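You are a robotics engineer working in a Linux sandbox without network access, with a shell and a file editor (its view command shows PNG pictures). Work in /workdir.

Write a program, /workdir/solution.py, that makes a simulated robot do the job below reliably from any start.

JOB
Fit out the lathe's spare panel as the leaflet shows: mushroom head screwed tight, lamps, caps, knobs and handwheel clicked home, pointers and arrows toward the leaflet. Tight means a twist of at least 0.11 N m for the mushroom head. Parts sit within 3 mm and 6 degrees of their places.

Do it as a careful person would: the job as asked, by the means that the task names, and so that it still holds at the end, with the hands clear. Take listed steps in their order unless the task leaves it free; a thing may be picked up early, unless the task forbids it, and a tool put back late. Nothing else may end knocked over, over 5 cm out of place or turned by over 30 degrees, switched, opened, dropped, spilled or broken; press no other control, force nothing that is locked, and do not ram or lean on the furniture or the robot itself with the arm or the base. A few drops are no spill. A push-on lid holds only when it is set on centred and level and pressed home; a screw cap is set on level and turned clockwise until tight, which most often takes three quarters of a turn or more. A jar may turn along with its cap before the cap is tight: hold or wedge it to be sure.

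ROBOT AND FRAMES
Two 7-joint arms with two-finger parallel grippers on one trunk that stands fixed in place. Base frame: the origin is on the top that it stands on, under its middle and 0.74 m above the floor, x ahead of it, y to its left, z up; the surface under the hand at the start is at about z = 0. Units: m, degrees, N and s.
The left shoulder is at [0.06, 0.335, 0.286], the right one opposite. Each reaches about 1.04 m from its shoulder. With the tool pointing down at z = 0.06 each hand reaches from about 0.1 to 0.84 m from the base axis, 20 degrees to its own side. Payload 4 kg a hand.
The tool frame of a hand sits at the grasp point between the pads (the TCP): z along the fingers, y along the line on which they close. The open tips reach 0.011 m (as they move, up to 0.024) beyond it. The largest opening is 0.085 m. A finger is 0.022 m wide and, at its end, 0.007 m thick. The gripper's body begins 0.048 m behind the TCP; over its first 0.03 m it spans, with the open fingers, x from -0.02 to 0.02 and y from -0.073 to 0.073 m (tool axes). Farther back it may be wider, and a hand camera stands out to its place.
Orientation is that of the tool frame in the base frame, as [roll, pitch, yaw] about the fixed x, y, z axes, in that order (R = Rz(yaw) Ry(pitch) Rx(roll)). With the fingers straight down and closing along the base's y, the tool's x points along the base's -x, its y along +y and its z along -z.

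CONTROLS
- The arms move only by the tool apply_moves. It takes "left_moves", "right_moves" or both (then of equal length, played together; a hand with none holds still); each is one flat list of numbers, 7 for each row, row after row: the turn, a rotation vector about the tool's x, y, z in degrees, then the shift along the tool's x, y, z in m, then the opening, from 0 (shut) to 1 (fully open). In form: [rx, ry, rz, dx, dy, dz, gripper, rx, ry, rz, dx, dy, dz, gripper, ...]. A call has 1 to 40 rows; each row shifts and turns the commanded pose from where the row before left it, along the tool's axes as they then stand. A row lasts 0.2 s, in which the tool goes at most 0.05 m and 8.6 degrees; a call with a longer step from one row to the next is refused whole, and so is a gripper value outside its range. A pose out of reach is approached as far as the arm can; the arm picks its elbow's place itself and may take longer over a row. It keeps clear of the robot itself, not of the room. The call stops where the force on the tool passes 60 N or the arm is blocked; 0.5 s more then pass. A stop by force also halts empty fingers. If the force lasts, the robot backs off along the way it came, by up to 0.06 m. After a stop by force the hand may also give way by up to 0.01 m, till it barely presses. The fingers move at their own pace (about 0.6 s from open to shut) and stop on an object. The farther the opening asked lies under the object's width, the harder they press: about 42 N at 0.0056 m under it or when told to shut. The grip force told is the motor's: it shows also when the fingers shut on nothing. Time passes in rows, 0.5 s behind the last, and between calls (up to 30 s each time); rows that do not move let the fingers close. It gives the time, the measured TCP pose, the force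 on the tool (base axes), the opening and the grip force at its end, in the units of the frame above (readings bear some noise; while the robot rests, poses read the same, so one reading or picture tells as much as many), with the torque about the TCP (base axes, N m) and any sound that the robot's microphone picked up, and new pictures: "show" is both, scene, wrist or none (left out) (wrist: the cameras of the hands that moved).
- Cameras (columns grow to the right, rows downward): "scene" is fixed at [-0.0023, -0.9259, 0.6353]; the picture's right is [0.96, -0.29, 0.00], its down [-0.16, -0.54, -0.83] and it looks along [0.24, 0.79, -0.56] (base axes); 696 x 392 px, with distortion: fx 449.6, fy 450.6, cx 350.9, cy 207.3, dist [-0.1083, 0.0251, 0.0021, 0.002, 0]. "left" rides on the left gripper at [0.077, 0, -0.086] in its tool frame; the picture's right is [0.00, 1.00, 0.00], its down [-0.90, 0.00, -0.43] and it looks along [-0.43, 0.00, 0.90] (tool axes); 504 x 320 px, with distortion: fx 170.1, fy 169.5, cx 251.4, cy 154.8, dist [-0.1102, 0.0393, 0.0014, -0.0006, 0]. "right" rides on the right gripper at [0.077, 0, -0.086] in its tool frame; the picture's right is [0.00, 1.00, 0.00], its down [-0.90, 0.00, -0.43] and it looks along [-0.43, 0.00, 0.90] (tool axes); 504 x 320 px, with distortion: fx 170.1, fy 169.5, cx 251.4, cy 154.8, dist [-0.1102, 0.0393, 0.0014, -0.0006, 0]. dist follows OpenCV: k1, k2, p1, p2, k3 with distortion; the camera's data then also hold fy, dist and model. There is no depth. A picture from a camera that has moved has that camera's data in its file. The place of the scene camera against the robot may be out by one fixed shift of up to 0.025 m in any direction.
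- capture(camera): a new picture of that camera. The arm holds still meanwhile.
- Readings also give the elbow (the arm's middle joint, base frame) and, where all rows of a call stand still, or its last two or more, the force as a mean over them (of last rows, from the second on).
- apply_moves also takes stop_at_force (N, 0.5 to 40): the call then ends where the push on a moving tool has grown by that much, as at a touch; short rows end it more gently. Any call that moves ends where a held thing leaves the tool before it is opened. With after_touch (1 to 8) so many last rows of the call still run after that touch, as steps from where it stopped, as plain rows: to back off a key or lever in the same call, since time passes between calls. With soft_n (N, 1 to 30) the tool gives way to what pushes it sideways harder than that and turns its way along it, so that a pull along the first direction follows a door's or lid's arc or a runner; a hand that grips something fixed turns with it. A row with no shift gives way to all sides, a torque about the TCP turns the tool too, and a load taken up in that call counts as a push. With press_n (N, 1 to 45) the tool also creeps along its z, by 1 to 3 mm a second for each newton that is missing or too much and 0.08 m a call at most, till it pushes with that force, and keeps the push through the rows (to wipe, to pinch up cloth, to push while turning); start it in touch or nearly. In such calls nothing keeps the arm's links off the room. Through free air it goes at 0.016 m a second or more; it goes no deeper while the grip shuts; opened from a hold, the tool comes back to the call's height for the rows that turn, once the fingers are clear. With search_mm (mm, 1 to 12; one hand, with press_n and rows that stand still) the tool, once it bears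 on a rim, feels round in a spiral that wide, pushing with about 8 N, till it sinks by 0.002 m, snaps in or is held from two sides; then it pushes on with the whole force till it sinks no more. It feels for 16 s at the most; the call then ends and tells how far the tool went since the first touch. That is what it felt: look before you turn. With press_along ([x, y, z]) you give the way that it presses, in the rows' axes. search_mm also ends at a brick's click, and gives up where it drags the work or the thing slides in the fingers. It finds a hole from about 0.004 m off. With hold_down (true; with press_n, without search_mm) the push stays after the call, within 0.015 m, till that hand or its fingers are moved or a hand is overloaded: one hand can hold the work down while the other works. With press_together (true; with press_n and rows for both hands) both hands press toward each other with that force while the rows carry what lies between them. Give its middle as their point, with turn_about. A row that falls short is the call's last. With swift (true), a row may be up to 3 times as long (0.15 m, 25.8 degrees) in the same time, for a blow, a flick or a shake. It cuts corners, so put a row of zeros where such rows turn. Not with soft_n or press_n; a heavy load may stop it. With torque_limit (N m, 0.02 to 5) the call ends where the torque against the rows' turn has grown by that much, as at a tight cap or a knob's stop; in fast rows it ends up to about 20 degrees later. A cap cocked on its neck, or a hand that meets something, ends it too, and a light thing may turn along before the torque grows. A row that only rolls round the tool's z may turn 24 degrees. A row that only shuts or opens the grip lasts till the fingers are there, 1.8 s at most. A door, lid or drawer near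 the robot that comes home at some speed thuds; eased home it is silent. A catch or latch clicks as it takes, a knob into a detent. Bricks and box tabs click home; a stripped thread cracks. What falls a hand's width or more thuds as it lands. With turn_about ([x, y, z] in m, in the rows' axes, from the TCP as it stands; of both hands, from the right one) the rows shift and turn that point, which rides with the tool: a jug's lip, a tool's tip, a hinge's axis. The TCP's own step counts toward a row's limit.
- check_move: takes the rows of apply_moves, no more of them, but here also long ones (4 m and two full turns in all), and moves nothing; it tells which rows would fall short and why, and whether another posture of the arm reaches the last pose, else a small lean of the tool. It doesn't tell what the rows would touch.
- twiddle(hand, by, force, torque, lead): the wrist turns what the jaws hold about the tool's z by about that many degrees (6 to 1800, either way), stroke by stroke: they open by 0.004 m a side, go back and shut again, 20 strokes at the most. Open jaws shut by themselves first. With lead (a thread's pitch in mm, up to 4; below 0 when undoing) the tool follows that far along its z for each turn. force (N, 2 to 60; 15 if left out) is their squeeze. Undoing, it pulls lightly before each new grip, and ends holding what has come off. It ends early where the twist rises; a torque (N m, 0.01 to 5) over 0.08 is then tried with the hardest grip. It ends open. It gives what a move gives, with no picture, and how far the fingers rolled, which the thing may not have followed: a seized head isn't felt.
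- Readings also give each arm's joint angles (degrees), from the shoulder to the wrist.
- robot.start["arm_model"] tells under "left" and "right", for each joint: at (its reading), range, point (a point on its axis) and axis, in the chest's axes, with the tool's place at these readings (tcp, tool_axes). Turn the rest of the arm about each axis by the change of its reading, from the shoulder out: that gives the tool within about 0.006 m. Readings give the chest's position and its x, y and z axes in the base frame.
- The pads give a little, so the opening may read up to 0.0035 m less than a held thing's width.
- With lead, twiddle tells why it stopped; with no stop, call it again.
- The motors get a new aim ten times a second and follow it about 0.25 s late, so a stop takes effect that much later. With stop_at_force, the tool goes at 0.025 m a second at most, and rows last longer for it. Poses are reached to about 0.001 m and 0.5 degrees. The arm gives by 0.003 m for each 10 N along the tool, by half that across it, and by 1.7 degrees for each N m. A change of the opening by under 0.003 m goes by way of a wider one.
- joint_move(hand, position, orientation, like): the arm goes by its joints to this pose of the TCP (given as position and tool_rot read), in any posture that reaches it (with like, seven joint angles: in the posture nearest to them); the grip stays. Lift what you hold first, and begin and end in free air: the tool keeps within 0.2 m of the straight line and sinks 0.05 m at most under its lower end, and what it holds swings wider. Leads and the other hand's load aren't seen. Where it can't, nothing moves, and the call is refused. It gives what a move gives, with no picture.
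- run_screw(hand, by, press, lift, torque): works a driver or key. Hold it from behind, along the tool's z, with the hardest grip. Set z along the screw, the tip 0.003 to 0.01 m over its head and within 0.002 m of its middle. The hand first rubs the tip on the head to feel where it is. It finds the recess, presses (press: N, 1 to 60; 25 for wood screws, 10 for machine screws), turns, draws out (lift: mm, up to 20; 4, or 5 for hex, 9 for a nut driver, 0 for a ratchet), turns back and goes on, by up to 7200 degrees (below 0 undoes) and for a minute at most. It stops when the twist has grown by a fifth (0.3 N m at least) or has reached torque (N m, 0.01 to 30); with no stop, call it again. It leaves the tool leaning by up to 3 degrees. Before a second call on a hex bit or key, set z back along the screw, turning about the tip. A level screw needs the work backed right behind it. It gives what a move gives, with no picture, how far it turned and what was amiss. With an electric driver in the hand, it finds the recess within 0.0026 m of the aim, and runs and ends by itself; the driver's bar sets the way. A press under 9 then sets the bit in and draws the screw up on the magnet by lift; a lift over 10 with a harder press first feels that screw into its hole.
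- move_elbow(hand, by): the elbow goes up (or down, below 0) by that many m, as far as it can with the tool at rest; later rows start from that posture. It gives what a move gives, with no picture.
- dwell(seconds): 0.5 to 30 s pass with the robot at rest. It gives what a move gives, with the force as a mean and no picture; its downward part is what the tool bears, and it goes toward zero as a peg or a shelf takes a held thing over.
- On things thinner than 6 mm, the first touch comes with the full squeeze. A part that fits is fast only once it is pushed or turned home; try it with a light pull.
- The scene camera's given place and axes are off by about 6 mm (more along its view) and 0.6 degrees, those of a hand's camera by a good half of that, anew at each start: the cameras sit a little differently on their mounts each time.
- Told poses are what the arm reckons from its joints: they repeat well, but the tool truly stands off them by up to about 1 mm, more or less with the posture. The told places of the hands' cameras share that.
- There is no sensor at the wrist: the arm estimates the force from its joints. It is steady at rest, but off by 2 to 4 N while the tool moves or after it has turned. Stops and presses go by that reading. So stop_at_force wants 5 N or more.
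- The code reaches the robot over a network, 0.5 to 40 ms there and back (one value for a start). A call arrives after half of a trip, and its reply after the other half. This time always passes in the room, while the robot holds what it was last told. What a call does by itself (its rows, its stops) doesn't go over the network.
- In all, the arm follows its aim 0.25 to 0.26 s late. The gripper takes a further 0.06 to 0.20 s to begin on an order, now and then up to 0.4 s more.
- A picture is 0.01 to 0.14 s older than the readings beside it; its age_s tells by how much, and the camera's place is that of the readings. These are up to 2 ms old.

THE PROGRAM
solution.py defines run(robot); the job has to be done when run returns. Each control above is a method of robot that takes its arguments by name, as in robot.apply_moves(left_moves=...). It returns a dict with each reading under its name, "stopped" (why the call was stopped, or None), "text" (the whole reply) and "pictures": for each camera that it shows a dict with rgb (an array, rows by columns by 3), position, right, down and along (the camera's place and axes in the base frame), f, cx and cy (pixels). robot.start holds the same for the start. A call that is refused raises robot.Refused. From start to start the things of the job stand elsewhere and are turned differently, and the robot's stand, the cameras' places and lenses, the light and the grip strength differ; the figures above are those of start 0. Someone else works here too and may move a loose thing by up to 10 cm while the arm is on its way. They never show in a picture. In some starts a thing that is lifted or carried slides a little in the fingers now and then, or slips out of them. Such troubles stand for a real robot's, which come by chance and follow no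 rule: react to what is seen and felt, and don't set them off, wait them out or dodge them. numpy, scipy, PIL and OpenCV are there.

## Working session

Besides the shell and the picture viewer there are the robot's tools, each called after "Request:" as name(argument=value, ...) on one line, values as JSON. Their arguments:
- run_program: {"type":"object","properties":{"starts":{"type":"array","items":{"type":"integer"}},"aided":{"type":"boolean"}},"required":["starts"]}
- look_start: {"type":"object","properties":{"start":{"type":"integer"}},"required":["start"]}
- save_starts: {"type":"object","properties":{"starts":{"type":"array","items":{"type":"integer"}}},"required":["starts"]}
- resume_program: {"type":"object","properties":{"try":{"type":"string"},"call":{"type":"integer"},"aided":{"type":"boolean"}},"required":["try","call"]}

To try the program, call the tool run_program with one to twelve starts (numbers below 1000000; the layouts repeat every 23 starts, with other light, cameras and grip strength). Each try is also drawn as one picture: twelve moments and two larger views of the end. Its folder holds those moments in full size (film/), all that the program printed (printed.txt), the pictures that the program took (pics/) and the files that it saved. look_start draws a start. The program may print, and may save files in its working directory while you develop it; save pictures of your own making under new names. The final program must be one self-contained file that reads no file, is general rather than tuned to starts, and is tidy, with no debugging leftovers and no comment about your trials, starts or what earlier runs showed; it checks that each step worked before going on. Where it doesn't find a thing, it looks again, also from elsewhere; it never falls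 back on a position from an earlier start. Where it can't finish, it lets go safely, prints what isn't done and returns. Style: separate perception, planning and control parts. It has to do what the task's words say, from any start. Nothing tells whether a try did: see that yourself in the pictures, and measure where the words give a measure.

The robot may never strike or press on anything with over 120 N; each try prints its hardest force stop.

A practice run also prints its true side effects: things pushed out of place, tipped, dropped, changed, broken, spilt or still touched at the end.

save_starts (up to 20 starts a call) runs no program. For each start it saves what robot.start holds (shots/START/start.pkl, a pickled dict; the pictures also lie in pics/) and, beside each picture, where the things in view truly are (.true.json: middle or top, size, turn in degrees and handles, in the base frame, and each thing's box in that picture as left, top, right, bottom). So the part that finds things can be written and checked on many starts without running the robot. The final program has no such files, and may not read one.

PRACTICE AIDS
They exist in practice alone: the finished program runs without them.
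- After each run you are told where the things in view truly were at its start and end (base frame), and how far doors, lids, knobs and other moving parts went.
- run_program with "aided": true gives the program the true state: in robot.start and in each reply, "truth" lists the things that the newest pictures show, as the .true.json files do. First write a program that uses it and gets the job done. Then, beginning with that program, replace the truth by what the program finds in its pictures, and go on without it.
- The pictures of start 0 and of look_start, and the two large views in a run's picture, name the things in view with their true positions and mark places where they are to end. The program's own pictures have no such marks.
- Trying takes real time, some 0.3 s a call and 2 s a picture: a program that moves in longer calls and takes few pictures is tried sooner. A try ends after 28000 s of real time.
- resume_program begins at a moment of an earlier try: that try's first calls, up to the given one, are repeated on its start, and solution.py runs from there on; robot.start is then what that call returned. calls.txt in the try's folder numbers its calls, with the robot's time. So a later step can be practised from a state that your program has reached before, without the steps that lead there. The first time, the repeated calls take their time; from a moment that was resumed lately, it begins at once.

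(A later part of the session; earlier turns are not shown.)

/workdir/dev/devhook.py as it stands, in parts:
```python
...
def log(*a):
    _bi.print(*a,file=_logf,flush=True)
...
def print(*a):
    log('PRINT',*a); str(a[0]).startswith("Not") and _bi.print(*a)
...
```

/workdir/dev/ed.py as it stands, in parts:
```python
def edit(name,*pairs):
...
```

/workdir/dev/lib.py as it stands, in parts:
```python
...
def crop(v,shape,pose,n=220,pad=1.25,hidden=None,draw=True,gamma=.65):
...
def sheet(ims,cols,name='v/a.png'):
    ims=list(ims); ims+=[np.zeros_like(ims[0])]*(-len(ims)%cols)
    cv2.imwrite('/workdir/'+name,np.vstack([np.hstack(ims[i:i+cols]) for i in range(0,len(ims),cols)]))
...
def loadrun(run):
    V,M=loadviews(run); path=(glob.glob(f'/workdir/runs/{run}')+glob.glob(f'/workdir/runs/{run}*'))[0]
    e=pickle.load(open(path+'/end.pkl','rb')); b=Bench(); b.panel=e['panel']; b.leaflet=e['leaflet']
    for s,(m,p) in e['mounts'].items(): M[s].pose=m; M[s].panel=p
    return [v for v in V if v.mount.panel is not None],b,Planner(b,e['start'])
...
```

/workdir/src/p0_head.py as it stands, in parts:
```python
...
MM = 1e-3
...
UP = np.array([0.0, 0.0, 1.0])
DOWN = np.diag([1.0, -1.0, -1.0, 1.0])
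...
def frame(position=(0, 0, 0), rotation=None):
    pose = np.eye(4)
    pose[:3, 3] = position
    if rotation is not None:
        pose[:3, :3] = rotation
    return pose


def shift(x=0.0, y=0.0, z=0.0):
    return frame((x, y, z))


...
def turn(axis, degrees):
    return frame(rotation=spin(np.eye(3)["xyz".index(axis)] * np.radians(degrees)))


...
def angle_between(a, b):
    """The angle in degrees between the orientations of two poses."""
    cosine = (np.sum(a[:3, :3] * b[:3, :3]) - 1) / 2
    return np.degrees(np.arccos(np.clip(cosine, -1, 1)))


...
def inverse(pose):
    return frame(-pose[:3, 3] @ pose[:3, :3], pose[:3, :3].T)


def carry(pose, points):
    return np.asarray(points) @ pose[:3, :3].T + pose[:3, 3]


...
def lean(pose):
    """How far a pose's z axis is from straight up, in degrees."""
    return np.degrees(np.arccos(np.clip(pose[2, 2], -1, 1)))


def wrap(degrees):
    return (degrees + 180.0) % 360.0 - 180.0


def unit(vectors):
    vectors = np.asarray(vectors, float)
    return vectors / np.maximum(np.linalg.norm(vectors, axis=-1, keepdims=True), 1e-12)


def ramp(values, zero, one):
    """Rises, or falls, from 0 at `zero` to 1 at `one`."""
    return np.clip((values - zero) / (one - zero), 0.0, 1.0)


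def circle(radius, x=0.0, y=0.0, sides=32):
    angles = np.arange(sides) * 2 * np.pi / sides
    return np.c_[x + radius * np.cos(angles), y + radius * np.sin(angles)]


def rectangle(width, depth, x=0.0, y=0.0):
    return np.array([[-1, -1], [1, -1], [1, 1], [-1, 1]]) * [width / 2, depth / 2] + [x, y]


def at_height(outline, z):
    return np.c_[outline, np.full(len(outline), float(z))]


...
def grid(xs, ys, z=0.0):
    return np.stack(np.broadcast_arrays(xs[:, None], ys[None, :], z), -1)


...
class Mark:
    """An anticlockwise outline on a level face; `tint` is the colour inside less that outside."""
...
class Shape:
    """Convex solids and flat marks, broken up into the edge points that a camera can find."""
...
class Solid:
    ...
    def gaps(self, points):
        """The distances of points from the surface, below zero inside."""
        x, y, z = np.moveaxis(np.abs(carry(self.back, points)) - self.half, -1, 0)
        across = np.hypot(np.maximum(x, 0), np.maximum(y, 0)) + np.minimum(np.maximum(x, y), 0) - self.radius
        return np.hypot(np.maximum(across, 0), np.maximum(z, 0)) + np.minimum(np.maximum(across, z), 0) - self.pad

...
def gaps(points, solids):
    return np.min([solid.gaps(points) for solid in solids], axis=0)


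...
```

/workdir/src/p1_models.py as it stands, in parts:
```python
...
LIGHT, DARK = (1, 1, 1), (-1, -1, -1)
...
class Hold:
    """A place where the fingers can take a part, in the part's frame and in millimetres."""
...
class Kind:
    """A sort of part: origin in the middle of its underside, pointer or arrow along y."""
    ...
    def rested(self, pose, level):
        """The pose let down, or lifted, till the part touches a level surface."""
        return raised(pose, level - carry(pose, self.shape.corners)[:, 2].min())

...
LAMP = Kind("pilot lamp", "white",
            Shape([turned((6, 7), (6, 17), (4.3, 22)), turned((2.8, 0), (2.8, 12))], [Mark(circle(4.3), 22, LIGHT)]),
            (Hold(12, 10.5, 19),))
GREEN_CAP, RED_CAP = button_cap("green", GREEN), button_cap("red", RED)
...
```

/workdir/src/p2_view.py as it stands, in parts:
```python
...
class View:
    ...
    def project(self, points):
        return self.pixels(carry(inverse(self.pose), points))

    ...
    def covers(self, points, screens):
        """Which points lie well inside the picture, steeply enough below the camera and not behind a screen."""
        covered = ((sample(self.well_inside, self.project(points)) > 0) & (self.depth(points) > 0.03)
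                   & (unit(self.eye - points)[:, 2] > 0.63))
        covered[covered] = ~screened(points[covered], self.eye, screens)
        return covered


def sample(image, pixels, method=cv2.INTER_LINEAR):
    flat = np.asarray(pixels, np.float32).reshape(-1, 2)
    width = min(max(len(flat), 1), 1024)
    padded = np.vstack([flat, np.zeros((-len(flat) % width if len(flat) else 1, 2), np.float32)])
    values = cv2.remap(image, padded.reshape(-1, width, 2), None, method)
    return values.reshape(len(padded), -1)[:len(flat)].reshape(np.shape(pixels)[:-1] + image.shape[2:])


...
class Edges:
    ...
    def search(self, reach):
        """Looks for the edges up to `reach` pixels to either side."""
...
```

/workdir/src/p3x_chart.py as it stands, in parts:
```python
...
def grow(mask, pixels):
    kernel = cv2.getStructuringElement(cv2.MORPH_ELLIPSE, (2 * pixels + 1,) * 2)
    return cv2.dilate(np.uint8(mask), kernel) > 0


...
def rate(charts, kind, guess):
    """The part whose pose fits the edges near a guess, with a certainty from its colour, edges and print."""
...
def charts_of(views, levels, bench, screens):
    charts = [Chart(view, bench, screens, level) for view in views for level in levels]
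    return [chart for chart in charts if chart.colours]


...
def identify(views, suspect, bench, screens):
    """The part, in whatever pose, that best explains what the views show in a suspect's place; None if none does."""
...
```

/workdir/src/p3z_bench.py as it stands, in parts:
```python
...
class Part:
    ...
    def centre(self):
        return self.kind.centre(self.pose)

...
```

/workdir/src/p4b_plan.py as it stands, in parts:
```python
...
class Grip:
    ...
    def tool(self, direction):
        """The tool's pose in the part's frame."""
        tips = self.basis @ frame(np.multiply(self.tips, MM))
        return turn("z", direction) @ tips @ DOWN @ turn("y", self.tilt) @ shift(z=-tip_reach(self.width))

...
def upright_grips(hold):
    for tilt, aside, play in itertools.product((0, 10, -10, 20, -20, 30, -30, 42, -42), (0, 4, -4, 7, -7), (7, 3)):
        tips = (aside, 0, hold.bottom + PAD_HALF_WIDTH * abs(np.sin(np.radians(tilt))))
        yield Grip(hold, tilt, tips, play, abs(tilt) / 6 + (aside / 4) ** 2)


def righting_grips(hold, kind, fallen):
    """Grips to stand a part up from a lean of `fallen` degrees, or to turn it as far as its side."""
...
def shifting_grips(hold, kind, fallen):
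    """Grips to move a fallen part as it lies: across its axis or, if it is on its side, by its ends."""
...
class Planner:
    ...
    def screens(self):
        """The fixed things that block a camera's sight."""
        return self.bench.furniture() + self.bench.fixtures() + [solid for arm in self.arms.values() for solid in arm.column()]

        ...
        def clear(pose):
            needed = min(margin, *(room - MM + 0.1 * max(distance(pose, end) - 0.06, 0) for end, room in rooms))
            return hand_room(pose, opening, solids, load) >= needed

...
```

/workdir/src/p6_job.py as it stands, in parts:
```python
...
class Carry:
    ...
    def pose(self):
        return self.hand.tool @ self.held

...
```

Request:
run_program(starts=[47,55,57,61], aided=true)

```text
start 47: the program ran to its end; ended at 2833 s after 1246 calls; force stops 0; side effects: none; picture: runs/015_start47/film.png
truly, at the start (base frame, m): stop collar middle [0.115, -0.016, 0.005], turned -100.0 degrees; scale ring middle [0.492, -0.305, 0.005], turned -175.0 degrees; mushroom head middle [0.347, 0.351, 0.014], turned 67.0 degrees; pilot lamp middle [0.111, 0.228, 0.011], turned -147.0 degrees; button cap middle [0.455, 0.268, 0.015], turned -64.0 degrees; pilot lamp middle [0.156, 0.327, 0.011], turned -146.0 degrees; button cap middle [0.317, 0.427, 0.015], turned -18.0 degrees; mode knob middle [0.112, -0.173, 0.013], turned -124.0 degrees; feed knob middle [0.383, -0.287, 0.013], turned -33.0 degrees; jog key cap middle [0.402, -0.173, 0.008], turned 120.0 degrees; reset key cap middle [0.232, -0.222, 0.008], turned -117.0 degrees; handwheel middle [0.213, -0.427, 0.015], turned -21.0 degrees; leaflet middle [0.544, 0.014, 0.133], turned -86.0 degrees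; notebook middle [0.62, 0.5, 0.007], turned -96.0 degrees
truly, at the end (base frame, m): stop collar middle [0.329, 0.108, 0.05], turned -41.0 degrees; scale ring middle [0.275, -0.105, 0.05], turned -125.0 degrees; mushroom head middle [0.329, 0.108, 0.073], turned 112.0 degrees; button cap middle [0.25, 0.112, 0.062], turned -85.0 degrees; button cap middle [0.25, 0.056, 0.062], turned -109.0 degrees; mode knob middle [0.331, 0.032, 0.062], turned -90.0 degrees; feed knob middle [0.331, -0.036, 0.062], turned -90.0 degrees; jog key cap middle [0.25, 0.004, 0.056], turned -90.0 degrees; reset key cap middle [0.25, -0.042, 0.056], turned -90.0 degrees; handwheel middle [0.275, -0.105, 0.072], turned -91.0 degrees
Not done: []

start 55: the program ran to its end; ended at 3341 s after 1426 calls; force stops 0; side effects: none; picture: runs/015_start55/film.png
truly, at the start (base frame, m): stop collar middle [0.33, 0.335, 0.005], turned 46.0 degrees; scale ring middle [0.385, -0.343, 0.005], turned -141.0 degrees; mushroom head middle [0.174, 0.39, 0.014], turned 80.0 degrees; pilot lamp middle [0.316, 0.447, 0.011], turned -13.0 degrees; button cap middle [0.087, 0.2, 0.015], turned 159.0 degrees; pilot lamp middle [0.287, 0.41, 0.011], turned 31.0 degrees; button cap middle [0.36, 0.256, 0.015], turned -6.0 degrees; mode knob middle [0.124, -0.185, 0.013], turned 115.0 degrees; feed knob middle [0.138, -0.123, 0.013], turned -164.0 degrees; jog key cap middle [0.234, -0.172, 0.008], turned -34.0 degrees; reset key cap middle [0.17, -0.058, 0.008], turned -97.0 degrees; handwheel middle [0.223, -0.288, 0.015], turned 20.0 degrees; leaflet middle [0.51, -0.048, 0.133], turned -88.0 degrees; notebook middle [0.62, 0.5, 0.007], turned -96.0 degrees
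truly, at the end (base frame, m): stop collar middle [0.329, 0.108, 0.05], turned 6.0 degrees; scale ring middle [0.275, -0.105, 0.05], turned -84.0 degrees; mushroom head middle [0.329, 0.108, 0.073], turned -27.0 degrees; pilot lamp middle [0.25, 0.056, 0.059], turned 34.0 degrees; button cap middle [0.25, 0.112, 0.062], turned 151.0 degrees; button cap middle [0.428, -0.399, 0.015], turned -138.0 degrees; mode knob middle [0.331, 0.032, 0.062], turned -90.0 degrees; feed knob middle [0.331, -0.036, 0.062], turned -90.0 degrees; jog key cap middle [0.25, 0.004, 0.056], turned -90.0 degrees; reset key cap middle [0.25, -0.042, 0.056], turned -90.0 degrees; handwheel middle [0.412, 0.361, 0.024], turned 90.0 degrees
Not done: ['HOLD cap', 'handwheel']

start 57: the program ran to its end; ended at 1605 s after 658 calls; force stops 0; side effects: none; picture: runs/015_start57/film.png
truly, at the start (base frame, m): stop collar middle [0.376, 0.408, 0.005], turned 4.0 degrees; scale ring middle [0.352, -0.27, 0.005], turned -33.0 degrees; mushroom head middle [0.395, 0.281, 0.014], turned 29.0 degrees; pilot lamp middle [0.204, 0.272, 0.011], turned 41.0 degrees; button cap middle [0.192, 0.028, 0.015], turned -135.0 degrees; pilot lamp middle [0.161, 0.286, 0.011], turned -158.0 degrees; button cap middle [0.152, 0.178, 0.015], turned 158.0 degrees; mode knob middle [0.226, -0.225, 0.013], turned 86.0 degrees; feed knob middle [0.399, -0.436, 0.013], turned -90.0 degrees; jog key cap middle [0.229, -0.277, 0.008], turned -151.0 degrees; reset key cap middle [0.136, -0.205, 0.008], turned -66.0 degrees; handwheel middle [0.266, -0.344, 0.015], turned -93.0 degrees; notebook middle [0.62, 0.5, 0.007], turned -96.0 degrees; leaflet middle [0.568, -0.057, 0.133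], turned -93.0 degrees
truly, at the end (base frame, m): stop collar middle [0.329, 0.108, 0.05], turned -47.0 degrees; scale ring middle [0.275, -0.105, 0.05], turned -33.0 degrees; mushroom head middle [0.329, 0.108, 0.073], turned -131.0 degrees; button cap middle [0.192, 0.028, 0.015], turned -135.0 degrees; pilot lamp middle [0.25, 0.112, 0.059], turned -88.0 degrees; button cap middle [0.152, 0.178, 0.015], turned 158.0 degrees; mode knob middle [0.226, -0.225, 0.013], turned 86.0 degrees; feed knob middle [0.399, -0.436, 0.013], turned -90.0 degrees; jog key cap middle [0.229, -0.277, 0.008], turned -151.0 degrees; reset key cap middle [0.136, -0.205, 0.008], turned -66.0 degrees; handwheel middle [0.266, -0.344, 0.015], turned -93.0 degrees; leaflet middle [0.568, -0.057, 0.133], turned -93.0 degrees
File "solution.py", line 2179, in do
    self.fill(seat)
    ~~~~~~~~~^^^^^^
  File "solution.py", line 2266, in _fill2
    G=[replace(g,rest=90) for g in _grips(part.kind,90) if g.rest==0]
                                          ^^^^^^^^^
AttributeError: 'NoneType' object has no attribute 'kind'

start 61: the program ran to its end; ended at 2132 s after 939 calls; force stops 0; side effects: none; picture: runs/015_start61/film.png
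truly, at the start (base frame, m): stop collar middle [0.467, 0.298, 0.005], turned 118.0 degrees; scale ring middle [0.119, -0.077, 0.005], turned 59.0 degrees; mushroom head middle [0.226, 0.187, 0.014], turned 21.0 degrees; button cap middle [0.12, 0.055, 0.015], turned -22.0 degrees; pilot lamp middle [0.189, 0.399, 0.011], turned 175.0 degrees; button cap middle [0.312, 0.312, 0.015], turned -35.0 degrees; mode knob middle [0.247, -0.305, 0.013], turned -117.0 degrees; feed knob middle [0.106, -0.175, 0.013], turned 14.0 degrees; jog key cap middle [0.295, -0.227, 0.008], turned -60.0 degrees; reset key cap middle [0.414, -0.234, 0.008], turned 162.0 degrees; handwheel middle [0.415, -0.353, 0.015], turned 81.0 degrees; leaflet middle [0.577, -0.046, 0.133], turned -84.0 degrees; notebook middle [0.62, 0.5, 0.007], turned -96.0 degrees
truly, at the end (base frame, m): stop collar middle [0.329, 0.107, 0.05], turned 87.0 degrees; scale ring middle [0.275, -0.105, 0.05], turned 79.0 degrees; mushroom head middle [0.329, 0.108, 0.073], turned -58.0 degrees; button cap middle [0.25, 0.112, 0.062], turned 123.0 degrees; button cap middle [0.25, 0.056, 0.062], turned -52.0 degrees; mode knob middle [0.331, 0.032, 0.062], turned -90.0 degrees; feed knob middle [0.331, -0.036, 0.062], turned -90.0 degrees; jog key cap middle [0.25, 0.004, 0.056], turned -91.0 degrees; reset key cap middle [0.25, -0.042, 0.056], turned -90.0 degrees; handwheel middle [0.275, -0.105, 0.072], turned -90.0 degrees
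Not done: []
```

```bash
cd /workdir; cat > dev/story.py <<'EOF'
import re,sys
for run in sys.argv[1:]:
    out=''; nv=0; tip=''
    for l in open(f'/workdir/runs/{run}/log.txt'):
        t=None
        if re.match(r'#\d+ view',l): nv+=1; last=l.split()[2]; tip=','.join(re.findall(r"TIPPED', '[^']*', \[[^]]*\], (\d+)",l))
        elif l.startswith('TROUBLE'): t='\n'+l[8:].strip()+':'
        elif l.startswith('LAID'): t='LAID'
        elif l.startswith('DROPPED'): t='DROP'+str(re.findall(r", ([\d.]+)\], (\d+)\)",l)).replace("'",'')
        elif l.startswith('PRINT'): t='<'+l[6:].strip()[-34:]+'>' if 'stopped' not in l else '<'+l[35:65]+'>'
        elif 'identify' in l:
            m=re.search(r'\) (\w+).* l(\d+) c([\d.]+)',l); t=f'id{last}(' +(f'{m[1][:4]} {m[2]}/{tip or 0} {m[3]}' if m else f'None/{tip or 0}')+')'
        elif re.search(r"^#\d+ \S+ apply . n\d+ \{'stop_at",l): t='|'
        if t:
            if nv>3: out+=f' v{nv}'
            nv=0; out+=' '+t
    print('==',run,out.replace('| |','||'))
EOF
python3 dev/story.py 015_start47 015_start55 015_start57 015_start61 | cut -c1-700
```

```text
== 015_start47  v20 
stop collar none: || 
scale ring none: || 
mushroom head side: || LAID id35(mush 90/90 1.50) id36(mush 90/90 1.49) id37(mush 90/90 1.47) || id42(mush 0/0 1.98) id43(mush 0/0 1.96) || 
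START lamp side: || LAID id54(pilo 0/90 2.15) id55(pilo 0/90 2.10) || 
HOLD lamp side: id60(None/90) id61(None/90) id62(None/90) id65(pilo 90/90 1.48) id66(pilo 65/90 1.45) id67(pilo 65/90 1.47) || LAID id72(pilo 180/90 1.34) id73(pilo 0/90 1.34) id74(pilo 65/90 1.25) || id79(pilo 0/90 1.34) id80(pilo 0/90 1.33) id81(pilo 0/90 1.26) | <e pilot lamp is not in the fingers> id84(pilo 0/90 1.44) id85(pilo 0/90 1.43) id86(pilo 0/90 1.37) | <e pilot lamp is not in the fingers> id89(pilo 65/90 1.44) id90(pilo 65/90 1.26) id91(pilo 90/90 1.27) || id96(pilo 0/0 1.97) id97(pilo 0/0 1.91) || 
START cap side: || LAID id108(gree 90/90 1.85) id109(gree 90/90 1.84) | <no clear way for the right hand> | id114(gree 90/90 1.85) id115(gree 90/90 1.84) | <no clear way for the right hand> | id120(gree 90/90 1.82) id121(gree 90/90 1.81) | <no clear way for the right hand> | v5 id128(gree 90/90 1.87) id129(gree 90/90 1.83) | <no clear way for the right hand> | id134(gree 90/90 1.80) id135(gree 90/90 1.79) | < the held thing left the tool;> id140(gree 0/0 1.80) id141(gree 0/0 1.78) || 
HOLD cap side: || LAID id151(red 90/90 1.83) id152(red 90/90 1.87) || id157(red 0/0 1.82) id158(red 0/0 1.83) || 
JOG key cap side: || LAID id167(jog 91/90 1.53) id168(jog 91/90 1.59) || v4 id174(jog 0/0 2.13) id175(jog 0/0 2.14) || 
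RESET key cap side: | <): the held thing left the too> LAID id183(rese 180/180 1.68) id184(rese 180/180 1.70) || id189(rese 91/90 1.82) id190(rese 91/90 1.69) | <): the held thing left the too> v4 id195(rese 180/180 1.72) id196(rese 180/180 1.69) || id201(rese 91/90 1.67) id202(rese 91/90 1.66) || v4 id208(rese 0/0 2.37) id209(rese 0/0 2.36) || 
MODE knob side: | <met something beside the mode knob> LAID id218(mode 0/0 2.10) id219(mode 0/0 2.08) || 
FEED knob side: | <met something beside the feed knob> LAID id227(feed 0/0 2.04) id228(feed 0/0 1.97) || 
handwheel side: | < the held thing left the tool;> LAID id236(hand 0/0 2.05) id237(hand 0/0 2.10) || <Not done: []>
== 015_start55  v14 
stop collar none: || 
scale ring none: | <e scale ring is not in the fingers> id22(scal 0/0 1.99) id23(scal 0/0 1.93) || 
mushroom head side: || LAID v4 id34(mush 90/90 1.52) id35(mush 90/90 1.49) id36(mush 90/90 1.48) || id41(mush 0/0 1.99) id42(mush 0/0 1.97) || 
START lamp side: || LAID id53(pilo 0/90 1.90) id54(pilo 0/90 1.90) || 
HOLD lamp side: v4 id61(pilo 65/90 1.44) id62(pilo 65/90 1.43) id63(pilo 65/90 1.44) || LAID id68(pilo 65/90 1.43) id69(pilo 65/90 1.39) id70(pilo 65/90 1.43) || id75(None/90) id76(None/90) id77(None/90) id79(pilo 180/90 1.30) id80(pilo 65/90 1.32) id81(pilo 65/90 1.33) || id86(pilo 65/90 1.30) id87(pilo 65/90 1.31) id88(pilo 65/90 1.38) || id93(pilo 180/90 1.30) id94(pilo 0/90 1.26) id95(pilo 65/90 1.27) || id100(pilo 180/90 1.27) id101(None/90) id102(pilo 90/90 1.32) || id107(pilo 0/0 1.98) id108(pilo 0/0 1.96) || 
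START cap side: || LAID id118(gree 90/90 1.82) id119(gree 90/90 1.81) || id124(gree 0/0 1.98) id125(gree 0/0 1.96) || 
HOLD cap side: || LAID v4 id137(red 90/90 1.88) id138(red 90/90 1.83) || v4 id144(red 0/180 1.86) id145(red 0/180 1.87) || || <the HOLD cap does not go home> | id153(red 0/180 1.91) id154(red 0/180 1.91) || || <the HOLD cap does not go home> | id162(red 0/180 1.94) id163(red 0/180 1.88) || || <the HOLD cap does not go home> | id171(red 0/180 1.94) id172(red 0/180 1.93) || || <the HOLD cap does not go home> | id181(red 0/180 1.94) id182(red 0/180 1.93) || || <the HOLD cap does not go home> | id190(red 0/180 1.93) id191(red 0/180 1.91) || || <the HOLD cap does not go home> | id199(red 0/180 1.88) id200(red 0/180 1.90) || || <the HOLD cap does not go home> | 
JOG key cap side: || LAID id212(jog 91/180,90 1.50) id213(jog 91/180,90 1.52) id214(jog 91/180,90 1.53) || v4 id220(jog 0/180 2.10) id221(jog 0/180 2.12) || 
RESET key cap side: || 
MODE knob side: | <met something beside the mode knob> LAID id233(mode 0/180 2.12) id234(mode 0/180 2.09) || 
FEED knob side: | <met something beside the feed knob> LAID id241(feed 0/180 2.12) id242(feed 0/180 2.16) || 
handwheel side: || LAID id252(hand 90/180,90 1.49) id255(hand 90/180,90 1.50) v41 <ot done: ['HOLD cap', 'handwheel']>
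== 015_start57  v16 
stop collar none: || 
scale ring none: || 
mushroom head side: || LAID v5 id33(mush 90/90 1.44) id34(mush 90/90 1.45) id35(mush 90/90 1.46) || id40(mush 0/0 1.97) id41(mush 0/0 1.98) || 
START lamp side: || LAID id52(pilo 0/90 1.92) id53(pilo 0/90 1.84) || 
HOLD lamp side: id59(None/90) id60(None/90) id61(None/90) id63(None/90) id64(None/90) id65(None/90) v7 id72(None/90) id73(None/90) id74(None/90) v4 id78(None/90) id79(None/90) id80(None/90) id82(None/90) id83(None/90) id84(None/90) v9 id93(None/90) id94(None/90) id95(None/90) v4 id99(None/90) id100(None/90) id101(None/90) id103(None/90) id104(None/90) id105(None/90) id107(None/90) id108(None/90) id109(None/90) v4 id113(None/90) id114(None/90) id115(None/90) v7 id122(None/90) id123(None/90) id124(None/90) id126(None/90) id127(None/90) id128(None/90) id130(None/90) id131(None/90) id132(None/90) v5 id137(None/90) id138(None/90) id139(None/90) v10 id149(None/90) id150(None/90) id151(None/90) id1
== 015_start61  v10 
stop collar none: v5 || 
scale ring none: || 
mushroom head side: || LAID id27(mush 90/90 1.54) id28(mush 90/90 1.49) id29(mush 90/90 1.48) || v4 id35(mush 0/0 2.01) id36(mush 0/0 2.03) || 
START lamp side: || LAID id47(pilo 0/90 1.91) id48(pilo 0/90 1.94) || 
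HOLD lamp side: v4 id56(pilo 90/90 1.41) id57(pilo 90/90 1.34) id58(pilo 90/90 1.34) || LAID id63(pilo 0/0 2.13) id64(pilo 0/0 2.07) || 
START cap side: || LAID id73(gree 90/90 1.66) id74(gree 90/90 1.73) || id79(gree 0/180 1.88) id80(gree 180/180 1.86) || id85(gree 90/90 1.81) id86(gree 90/90 1.83) || v4 id92(gree 0/0 1.89) id93(gree 0/0 1.92) || 
HOLD cap side: || LAID id103(red 90/90 1.94) id104(red 90/90 1.91) || id109(red 0/0 2.02) id110(red 0/0 2.03) || 
JOG key cap side: || LAID id119(jog 91/90 1.56) id120(jog 91/90 1.73) || v4 id126(jog 0/0 2.12) id127(jog 0/0 2.13) || 
RESET key cap side: || LAID id137(rese 91/90 1.93) id138(rese 91/90 1.81) || id143(rese 0/0 2.30) id144(rese 0/0 2.27) || 
MODE knob side: | <met something beside the mode knob> LAID id152(mode 0/0 2.12) id153(mode 0/0 2.04) || 
FEED knob side: | <met something beside the feed knob> LAID id160(feed 0/0 2.16) id161(feed 0/0 2.17) || 
handwheel side: || LAID id171(hand 90/90 1.47) id172(hand 90/90 1.44) id173(hand 90/90 1.42) || id178(hand 0/0 2.22) id179(hand 0/0 2.09) || <Not done: []>
```

```bash
cd /workdir && cat > dev/fallen.py <<'EOF'
from dev.lib import *
def groups(runs,name=None,pred=lambda t:t['tilt']>8):
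    "groups of close views of one resting part"
    out=[]
    for run in runs:
        V,b,P=loadrun(run); G={}
        for v in V:
            if lean(v.tool@DOWN)>3 or v.opening<.02: continue
            for t in v.truth or []:
                c=np.array(t['centre'])
                if pred(t) and (name is None or name in t['name']) and np.linalg.norm(c-v.eye)<.23 and np.linalg.norm(c-v.tool[:3,3])>.04 and v.covers(c[None]+[0,0,.005],[s for s in P.screens() if s.gaps(c)>.02])[0]:
                    G.setdefault((t['name'],tuple(t['centre']),t['tilt'],t['yaw']),[]).append(v)
        for (n,c,tilt,yaw),vs in G.items():
            kind=NAMES.get(n); c=np.array(c)
            if n=='button cap':
                rgb=sample(vs[0].rgb,vs[0].project(c[None]+[0,0,.01]))[0]; kind=GREEN_CAP if rgb[1]>rgb[0] else RED_CAP
            out.append(dict(run=run,kind=kind,c=c,tilt=tilt,yaw=yaw,views=vs,b=b,P=P))
    return out
R15=['015_start47','015_start55','015_start57','015_start61']; R13=['013_start26','013_start35','013_start39']
EOF
cat > dev/t16.py <<'EOF'
from dev.fallen import *
G=[g for g in groups(R15+R13,'lamp') if len(g['views'])>=2]; print(len(G)); ims=[]
for g in G[::2]:
    ch=charts_of(g['views'][:3],[0.],g['b'],g['P'].screens()); res=[]
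    for a in (90,-90):
        p=LAMP.rested(turn('z',g['yaw']+a)@turn('y',90),0); p=frame((g['c']-LAMP.centre(p))*[1,1,0])@p
        res.append(rate(ch,LAMP,p))
    res.sort(key=lambda r:-r.certainty); r=res[0]
    print(g['run'][-2:],[(round(r.certainty,2),np.round(r.info,2)) for r in res],(r.centre-g['c'])*1e3)
    ims+=[crop(c,LAMP.shape,r.pose,n=130,pad=1.6,gamma=1) for c in ch[:2]]
    c=ch[1]; c.rgb=np.float32(np.dstack([c.colours['white']*255]*2+[c.clear*120])); ims.append(crop(c,LAMP.shape,r.pose,n=130,pad=1.6,gamma=1))
sheet(ims,9)
EOF
python3 -m dev.t16
```

```text
14
47 [(np.float64(1.4), array([0.75, 0.53, 0.35, 0.99])), (np.float64(1.27), array([0.71, 0.43, 0.35, 0.99]))] [ 0.25 -0.52  0.  ]
47 [(np.float64(1.04), array([0.58, 0.5 , 0.04, 0.99])), (np.float64(0.9), array([0.42, 0.36, 0.35, 0.99]))] [ 0.15 -1.26  0.  ]
47 [(np.float64(1.22), array([0.68, 0.47, 0.16, 0.99])), (np.float64(0.92), array([0.53, 0.34, 0.04, 0.99]))] [ 0.64 -1.05  0.  ]
55 [(np.float64(1.37), array([0.72, 0.52, 0.35, 0.99])), (np.float64(1.19), array([0.67, 0.4 , 0.35, 0.99]))] [ 0.03 -0.19 -0.  ]
55 [(np.float64(1.15), array([ 0.64,  0.49, -0.1 ,  0.99])), (np.float64(1.12), array([0.58, 0.41, 0.35, 0.99]))] [ 0.69 -0.14  0.  ]
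55 [(np.float64(1.2), array([ 0.67,  0.54, -0.03,  0.99])), (np.float64(1.06), array([0.55, 0.39, 0.35, 0.99]))] [ 0.51 -0.23  0.  ]
61 [(np.float64(1.33), array([ 0.74,  0.47, -0.03,  0.99])), (np.float64(1.18), array([0.65, 0.4 , 0.35, 0.99]))] [ 0.03 -0.05  0.  ]
```

View /workdir/v/a.png

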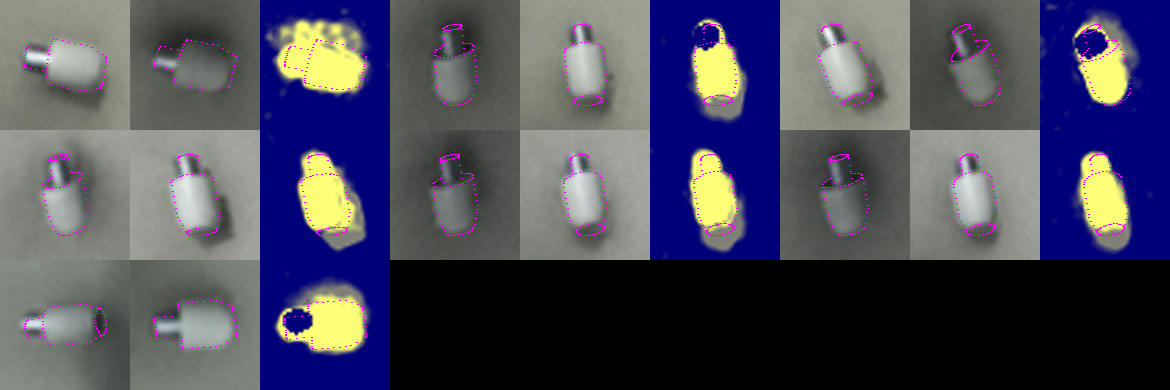

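```bash
cd /workdir && cat > dev/t17.py <<'EOF'
from dev.fallen import *
G=[g for g in groups(R15) if len(g['views'])>=2 and g['kind'] is not LAMP]; ims=[]; seen={}
for g in sorted(G,key=lambda g:(g['kind'].name,g['tilt'])):
    k=(g['kind'].name,g['tilt']); seen[k]=seen.get(k,0)+1
    if seen[k]>1+(g['tilt']>100 or 'wheel' in k[0]): continue
    vs=(g['views']*2)[:3]
    for v in vs:
        im=crop(v,g['kind'].shape,frame(g['c'])@shift(z=-g['kind'].height/2),n=130,pad=1.5,gamma=.8,draw=False); cv2.putText(im,f"{g['run'][-2:]} {g['tilt']} {g['c'][2]}",(2,10),0,.35,(255,0,0),1); ims.append(im)
sheet(ims,9); print(seen)
EOF
python3 -m dev.t17
```

```text
{('green button cap', 90): 8, ('green button cap', 180): 1, ('handwheel', 90): 2, ('jog key cap', 90): 3, ('mushroom head', 90): 4, ('red button cap', 90): 3, ('red button cap', 180): 7, ('reset key cap', 90): 3, ('reset key cap', 180): 2}
```

View /workdir/v/a.png

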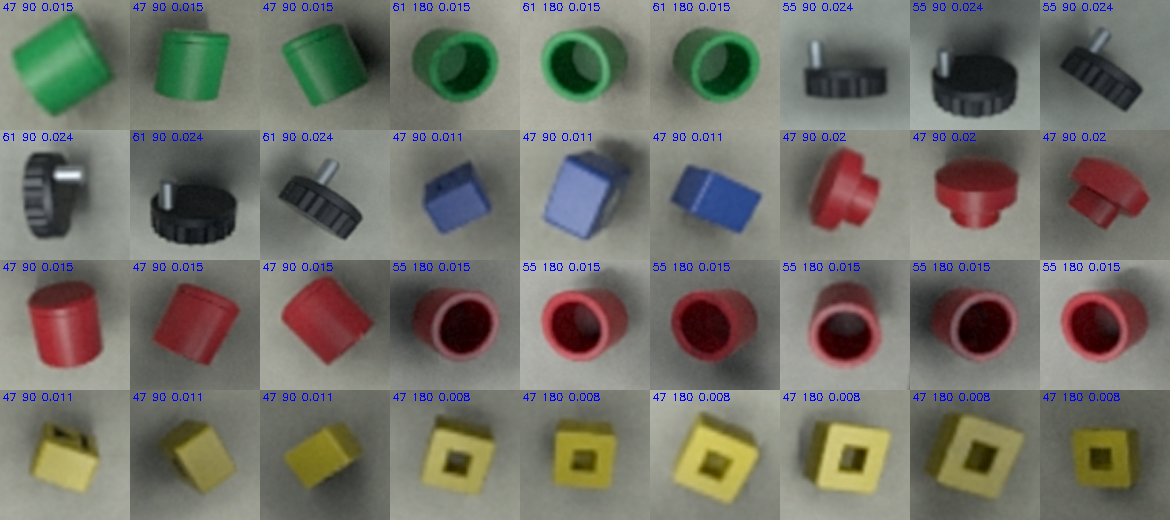

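```bash
cd /workdir && python3 - <<'EOF'
from dev.ed import edit
edit('p0',
('class Print:','class Shape:','''@dataclass
class Print:
    """Sample points on a part, and how much of a tint each should show when that side faces the camera."""
    points: np.ndarray
    pattern: np.ndarray
    tint: tuple
    facing: int              # 1 for the top, -1 for the underside, 0 for the flank of a part that lies on its side

    @classmethod
    def of(cls, marks):
        corners = np.vstack([mark.outline for mark in marks])
        spots = grid(*(np.arange(low - 3, high + 3.1, 0.8) for low, high in zip(corners.min(0), corners.max(0))))
        spots = spots.reshape(-1, 3)[:, :2]
        depths = np.max([mark.depths(spots) for mark in marks], axis=0)
        near = depths > -4
        return cls(at_height(spots[near], marks[0].z) * MM, ramp(depths[near], -1, 1), marks[0].tint, marks[0].facing)

    def faces(self, pose, eye):
        if not self.facing:
            return abs(pose[2, 2]) < 0.2
        return self.facing * pose[:3, 2] @ unit(eye - carry(pose, self.points[0])) > 0.3


'''),
('spacing=2.0, outlined=None):','spacing=2.0, outlined=None, flanks=()):'),
('        self.marks = marks\n','        self.marks, self.flanks = marks, flanks\n'),
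('return [Print(marks) for marks in faces if marks]','return [*self.flanks, *(Print.of(marks) for marks in faces if marks)]'))
edit('p1',
('    holds: tuple\n','    holds: tuple             # the one round its body comes last\n    tumbles: tuple = ()      # the turns from upright after which it lies still\n'),
('\n    @cached_property\n    def tumbles','def button_cap','''

def lying(degrees, rolls=(0,)):
    return tuple(turn("y", degrees) @ turn("z", roll) for roll in rolls)


def bore(outline):
    return Mark(outline, 0, DARK, facing=-1)


'''),
('(13.4, 28.6))], tint=tint)','(13.4, 28.6))], [bore(circle(11.2))], tint)'),
('(Hold(30, 10, 28),))','(Hold(30, 10, 28),), lying(90) + lying(180))'),
('    return Kind(name, colour, Shape([body], marks, tint, spacing=1.5), (hold,), directed=True, square=True)','''    shape = Shape([body], marks + [bore(rectangle(9, 9))], tint, spacing=1.5)
    return Kind(name, colour, shape, (hold,), lying(90, hold.headings) + lying(180), directed=True, square=True)'''),
('25.7)], [line], tint)','25.7)], [line, bore(circle(5))], tint)'),
('shape, holds, directed=True)','shape, holds, lying(90, range(0, 360, 60)) + lying(131, (0, 180)) + lying(180), directed=True)'),
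('(Hold(40, 10, 22),))','(Hold(40, 10, 22),), lying(49) + lying(90) + lying(180))'),
('[Mark(circle(4.3), 22, LIGHT)]),\n            (Hold(12, 10.5, 19),))','''[Mark(circle(4.3), 22, LIGHT)],
                  flanks=[Print(np.outer(np.arange(1, 15, 0.5), UP) * MM, ramp(np.arange(1, 15, 0.5), 8, 6), STEEL, 0)]),
            (Hold(12, 10.5, 19),), lying(90))'''),
('LIGHT, DARK = (1, 1, 1), (-1, -1, -1)','LIGHT, DARK, STEEL = (1, 1, 1), (-1, -1, -1), (-0.5, -0.5, 1)'),
('(Hold(48, 4, 16),), directed=True)','(Hold(48, 4, 16),), lying(90, range(0, 360, 45)) + lying(160, (180,)), directed=True)'),
('(Hold(56, 2, 9),))','(Hold(56, 2, 9),), lying(90))'),('(Hold(58, 2, 9),))','(Hold(58, 2, 9),), lying(90))'))
edit('p4b',('    every = []\n    for hold in kind.holds:','    return sorted((grip','''    if fallen > 10:
        every = [*righting_grips(kind.holds[-1], kind, fallen), *shifting_grips(kind.holds[-1], kind, fallen)]
    else:
        every = [grip for hold in kind.holds for grip in upright_grips(hold)]
'''),
('''                    + angle_between(tool, grasp) / 90 + 6 * likeness)''','''                    + angle_between(tool, grasp) / 90 + 6 * likeness - 12 * abs(part.pose[:2, 2] @ unit(eye - part.centre)[:2]))'''),
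('((0.07, 0.075), (0.085, 0.11), (0.13, 0.11), (0.16, 0.16))','((0.07, 0.075), (0.085, 0.11), (0.125, 0.075), (0.15, 0.11), (0.16, 0.16))'))
edit('p3x',
('''        colours["white"] = np.minimum(pale, 1) * ~grow((cold > 0.13) | (plain < 0.5) | (light < -1), 3)''','''        other_parts = (cold > 0.13) | (plain < 0.5) | (light < -1)
        colours["white"] = np.minimum(pale, 1) * ~grow(~grow(~other_parts, 4), 8)'''),
('@ inverse(middle) @ guess\n','@ inverse(middle) @ guess @ turn("z", values[3])\n'),
('0.15 if kind.directed or tipped else 1e-6]','0.15 if kind.directed or tipped else 1e-6, 10 if tipped and kind.directed and not kind.square else 1e-6]'),
('if kind is LAMP else 0)\n    far','if kind is LAMP and not tipped else 0)\n    far'))
EOF
cat > dev/t18.py <<'EOF'
from dev.fallen import *
import dev.lib as L
name=sys.argv[1]; par=int(sys.argv[2])
G=[g for g in groups(R15+R13,name if name!='-' else None,lambda t:t['foot_top_z'][0]<.003 and t['name'] not in('leaflet','notebook')) if len(g['views'])>=3 and (name!='-' or g['kind'] is not LAMP)]
_r=L.rate; rec=[]
def r2(*a): p=_r(*a); rec.append(p); return p
L.rate=r2
for g in G[par::2]:
    if g['tilt']<8 and name=='-' and hash(str(g['c']))%2: continue
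    vs=g['views'][-3:] if g['tilt']<8 else g['views'][:3]; rec.clear(); t=time.time()
    p=identify(vs,Part(g['kind'],frame(g['c']*[1,1,0])),g['b'],g['P'].screens())
    rec.sort(key=lambda p:-p.certainty); p=rec[0]; o=next((q for q in rec if q.kind is not p.kind or q.pose[:3,2]@p.pose[:3,2]<.8),None)
    print(g['run'][-2:],g['kind'].name[:5],g['tilt'],'OK' if abs(lean(p.pose)-g['tilt'])<5 and p.kind is g['kind'] else 'WRONG',f'{p.certainty:.2f}',np.round(p.info[:3],1),f"e{np.linalg.norm((p.centre-g['c'])[:2])*1e3:.1f}",f"a{wrap(2*(np.degrees(np.arctan2(p.pose[1,2],p.pose[0,2]))-g['yaw']+90))/2:.0f}" if g['tilt']==90 else '',o and f'next {lean(o.pose):.0f} {o.certainty-p.certainty:.2f}',f'{time.time()-t:.0f}s',end=' | ',flush=True)
EOF
export OMP_NUM_THREADS=1; (python3 -m dev.t18 lamp 0 > /tmp/a.txt 2>&1 & python3 -m dev.t18 lamp 1 > /tmp/b.txt 2>&1; wait); cat /tmp/a.txt /tmp/b.txt
```

```text
47 pilot 0 OK 2.10 [0.8 0.6 0.9] e0.4  next 90 -1.15 1s | 47 pilot 90 OK 1.25 [0.7 0.4 0.4] e1.7 a-12 next 90 -0.00 1s | 47 pilot 90 OK 1.35 [0.8 0.5 0.3] e0.5 a-7 next 0 -0.11 1s | 47 pilot 0 OK 1.92 [0.7 0.6 0.9] e1.1  next 90 -1.03 1s | 55 pilot 90 OK 1.40 [0.7 0.6 0.4] e0.5 a5 next 90 -0.19 1s | 55 pilot 90 OK 1.28 [0.8 0.4 0.4] e2.8 a-1 next 90 -0.01 1s | 55 pilot 90 OK 1.22 [0.7 0.4 0.4] e0.5 a-10 next 0 -0.03 1s | 55 pilot 0 OK 1.96 [0.7 0.7 0.9] e0.3  next 90 -1.00 1s | 57 pilot 90 OK 1.33 [0.8 0.4 0.4] e0.8 a0 next 90 -0.24 1s | 61 pilot 0 OK 1.94 [0.7 0.6 0.9] e0.3  next 90 -1.13 1s | 61 pilot 0 OK 2.08 [0.8 0.7 0.8] e0.8  next 90 -1.24 1s | 26 pilot 0 OK 2.02 [0.8 0.6 0.9] e0.2  next 90 -0.81 1s | 47 pilot 90 OK 1.45 [0.7 0.6 0.4] e0.9 a4 next 90 -0.18 1s | 47 pilot 90 OK 1.22 [0.8 0.5 0. ] e1.3 a-5 next 0 -0.03 1s | 47 pilot 90 OK 1.27 [0.8 0.5 0.2] e1.3 a-4 next 90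 -0.08 1s | 55 pilot 0 OK 1.91 [0.7 0.6 0.8] e0.6  next 90 -1.10 1s | 55 pilot 90 OK 1.47 [0.8 0.5 0.4] e0.2 a-2 next 0 -0.21 1s | 55 pilot 90 OK 1.26 [0.7 0.4 0.4] e0.4 a-7 next 90 -0.02 1s | 55 pilot 90 OK 1.22 [0.7 0.4 0.4] e5.9 a9 next 90 -0.02 1s | 57 pilot 0 OK 1.84 [0.7 0.5 0.9] e1.1  next 90 -1.00 1s | 61 pilot 0 OK 1.94 [0.7 0.6 0.8] e0.5  next 90 -0.92 1s | 61 pilot 90 OK 1.29 [0.8 0.4 0.3] e0.3 a3 next 90 -0.11 1s | 26 pilot 0 OK 1.94 [0.7 0.7 0.8] e0.2  next 90 -0.90 1s | 39 pilot 90 OK 1.49 [0.8 0.5 0.4] e0.5 a-2 next 90 -0.24 1s | 
```

```bash
cd /workdir && python3 - <<'EOF'
from dev.ed import edit
edit('p3x',('if face.facing * pose[:3, 2] @ unit(self.eye - points[0]) > 0.3 and seen','if face.faces(pose, self.eye) and seen'),('@ face.tint','@ unit(face.tint)'))
edit('t18',("    if g['tilt']<8 and name=='-' and hash(str(g['c']))%2: continue","    if g['tilt']<8 and int(g['c'][0]*1e3)%3: continue"))
EOF
export OMP_NUM_THREADS=1; (python3 -m dev.t18 lamp 0 > /tmp/a.txt 2>&1 & python3 -m dev.t18 lamp 1 > /tmp/b.txt 2>&1; wait); cat /tmp/a.txt /tmp/b.txt
cat > dev/t19.py <<'EOF'
from dev.fallen import *
G=[g for g in groups(R15+R13,'lamp') if len(g['views'])>=2]; A=[]
for g in G:
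    ch=charts_of(g['views'][:12],[0.],g['b'],g['P'].screens()); res=[]
    for a in (90,-90):
        p=LAMP.rested(turn('z',g['yaw']+a)@turn('y',90),0); p=frame((g['c']-LAMP.centre(p))*[1,1,0])@p
        r=rate(ch,LAMP,p); res.append((r.certainty,frame(r.centre-LAMP.centre(p))@p))
    p=max(res,key=lambda r:r[0])[1]
    Y,Z=np.meshgrid(np.arange(-12,12,.1),np.arange(-5,28,.1),indexing='ij'); pts=carry(p,np.stack([0*Y,Y,Z],-1)*MM)
    for c in ch:
        if abs(unit(c.eye-p[:3,3])@p[:3,2])<.3: A.append(np.log(sample(c.rgb,c.project(pts),cv2.INTER_CUBIC)+10)-np.log(np.median(c.rgb[c.clear],0)+10))
M=np.mean(A,0); print(len(A)); ims=[]
for im in (128+300*(M.mean(2)-M.mean()),40+1200*(M[...,2]-M[...,0])):
    im=np.ascontiguousarray(np.dstack([im.clip(0,255)]*3).astype(np.uint8))
    for s in LAMP.shape.solids: cv2.polylines(im,[cv2.convexHull(np.int32(np.round((s[:,[2,1]]/MM+[5,12])*10)))],True,(255,0,255))
    ims.append(im)
sheet(ims,2)
EOF
python3 -m dev.t19
```

```text
47 pilot 0 OK 2.10 [0.8 0.6 0.9] e0.4  next 90 -1.48 1s | 47 pilot 90 OK 1.53 [0.8 0.5 0.5] e0.8 a-2 next 0 -0.37 1s | 47 pilot 90 OK 1.68 [0.8 0.5 0.6] e0.0 a-3 next 0 -0.43 1s | 47 pilot 0 OK 1.92 [0.7 0.6 0.9] e1.1  next 90 -1.17 1s | 55 pilot 90 OK 1.46 [0.7 0.6 0.4] e0.5 a5 next 0 -0.72 1s | 55 pilot 90 OK 1.50 [0.8 0.5 0.5] e1.1 a-4 next 0 -0.40 1s | 55 pilot 90 OK 1.51 [0.8 0.5 0.5] e0.4 a-3 next 0 -0.31 1s | 57 pilot 90 OK 1.49 [0.8 0.4 0.6] e0.8 a0 next 0 -0.66 1s | 61 pilot 0 OK 1.94 [0.7 0.6 0.9] e0.3  next 90 -1.34 1s | 47 pilot 90 OK 1.59 [0.7 0.6 0.6] e0.9 a4 next 0 -0.90 1s | 47 pilot 90 OK 1.52 [0.8 0.5 0.5] e1.3 a-4 next 0 -0.33 1s | 47 pilot 90 OK 1.54 [0.8 0.5 0.5] e1.3 a-4 next 0 -0.48 1s | 55 pilot 90 OK 1.57 [0.8 0.5 0.5] e0.2 a-2 next 0 -0.31 1s | 55 pilot 90 OK 1.49 [0.8 0.5 0.5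] e0.7 a-2 next 0 -0.37 1s | 55 pilot 90 OK 1.56 [0.8 0.5 0.5] e0.5 a-3 next 0 -0.45 1s | 61 pilot 0 OK 1.94 [0.7 0.6 0.8] e0.5  next 90 -1.20 1s | 61 pilot 90 OK 1.53 [0.8 0.5 0.5] e0.7 a-5 next 90 -0.51 1s | 39 pilot 90 OK 1.66 [0.8 0.5 0.6] e0.5 a-2 next 0 -0.84 1s | 38
```

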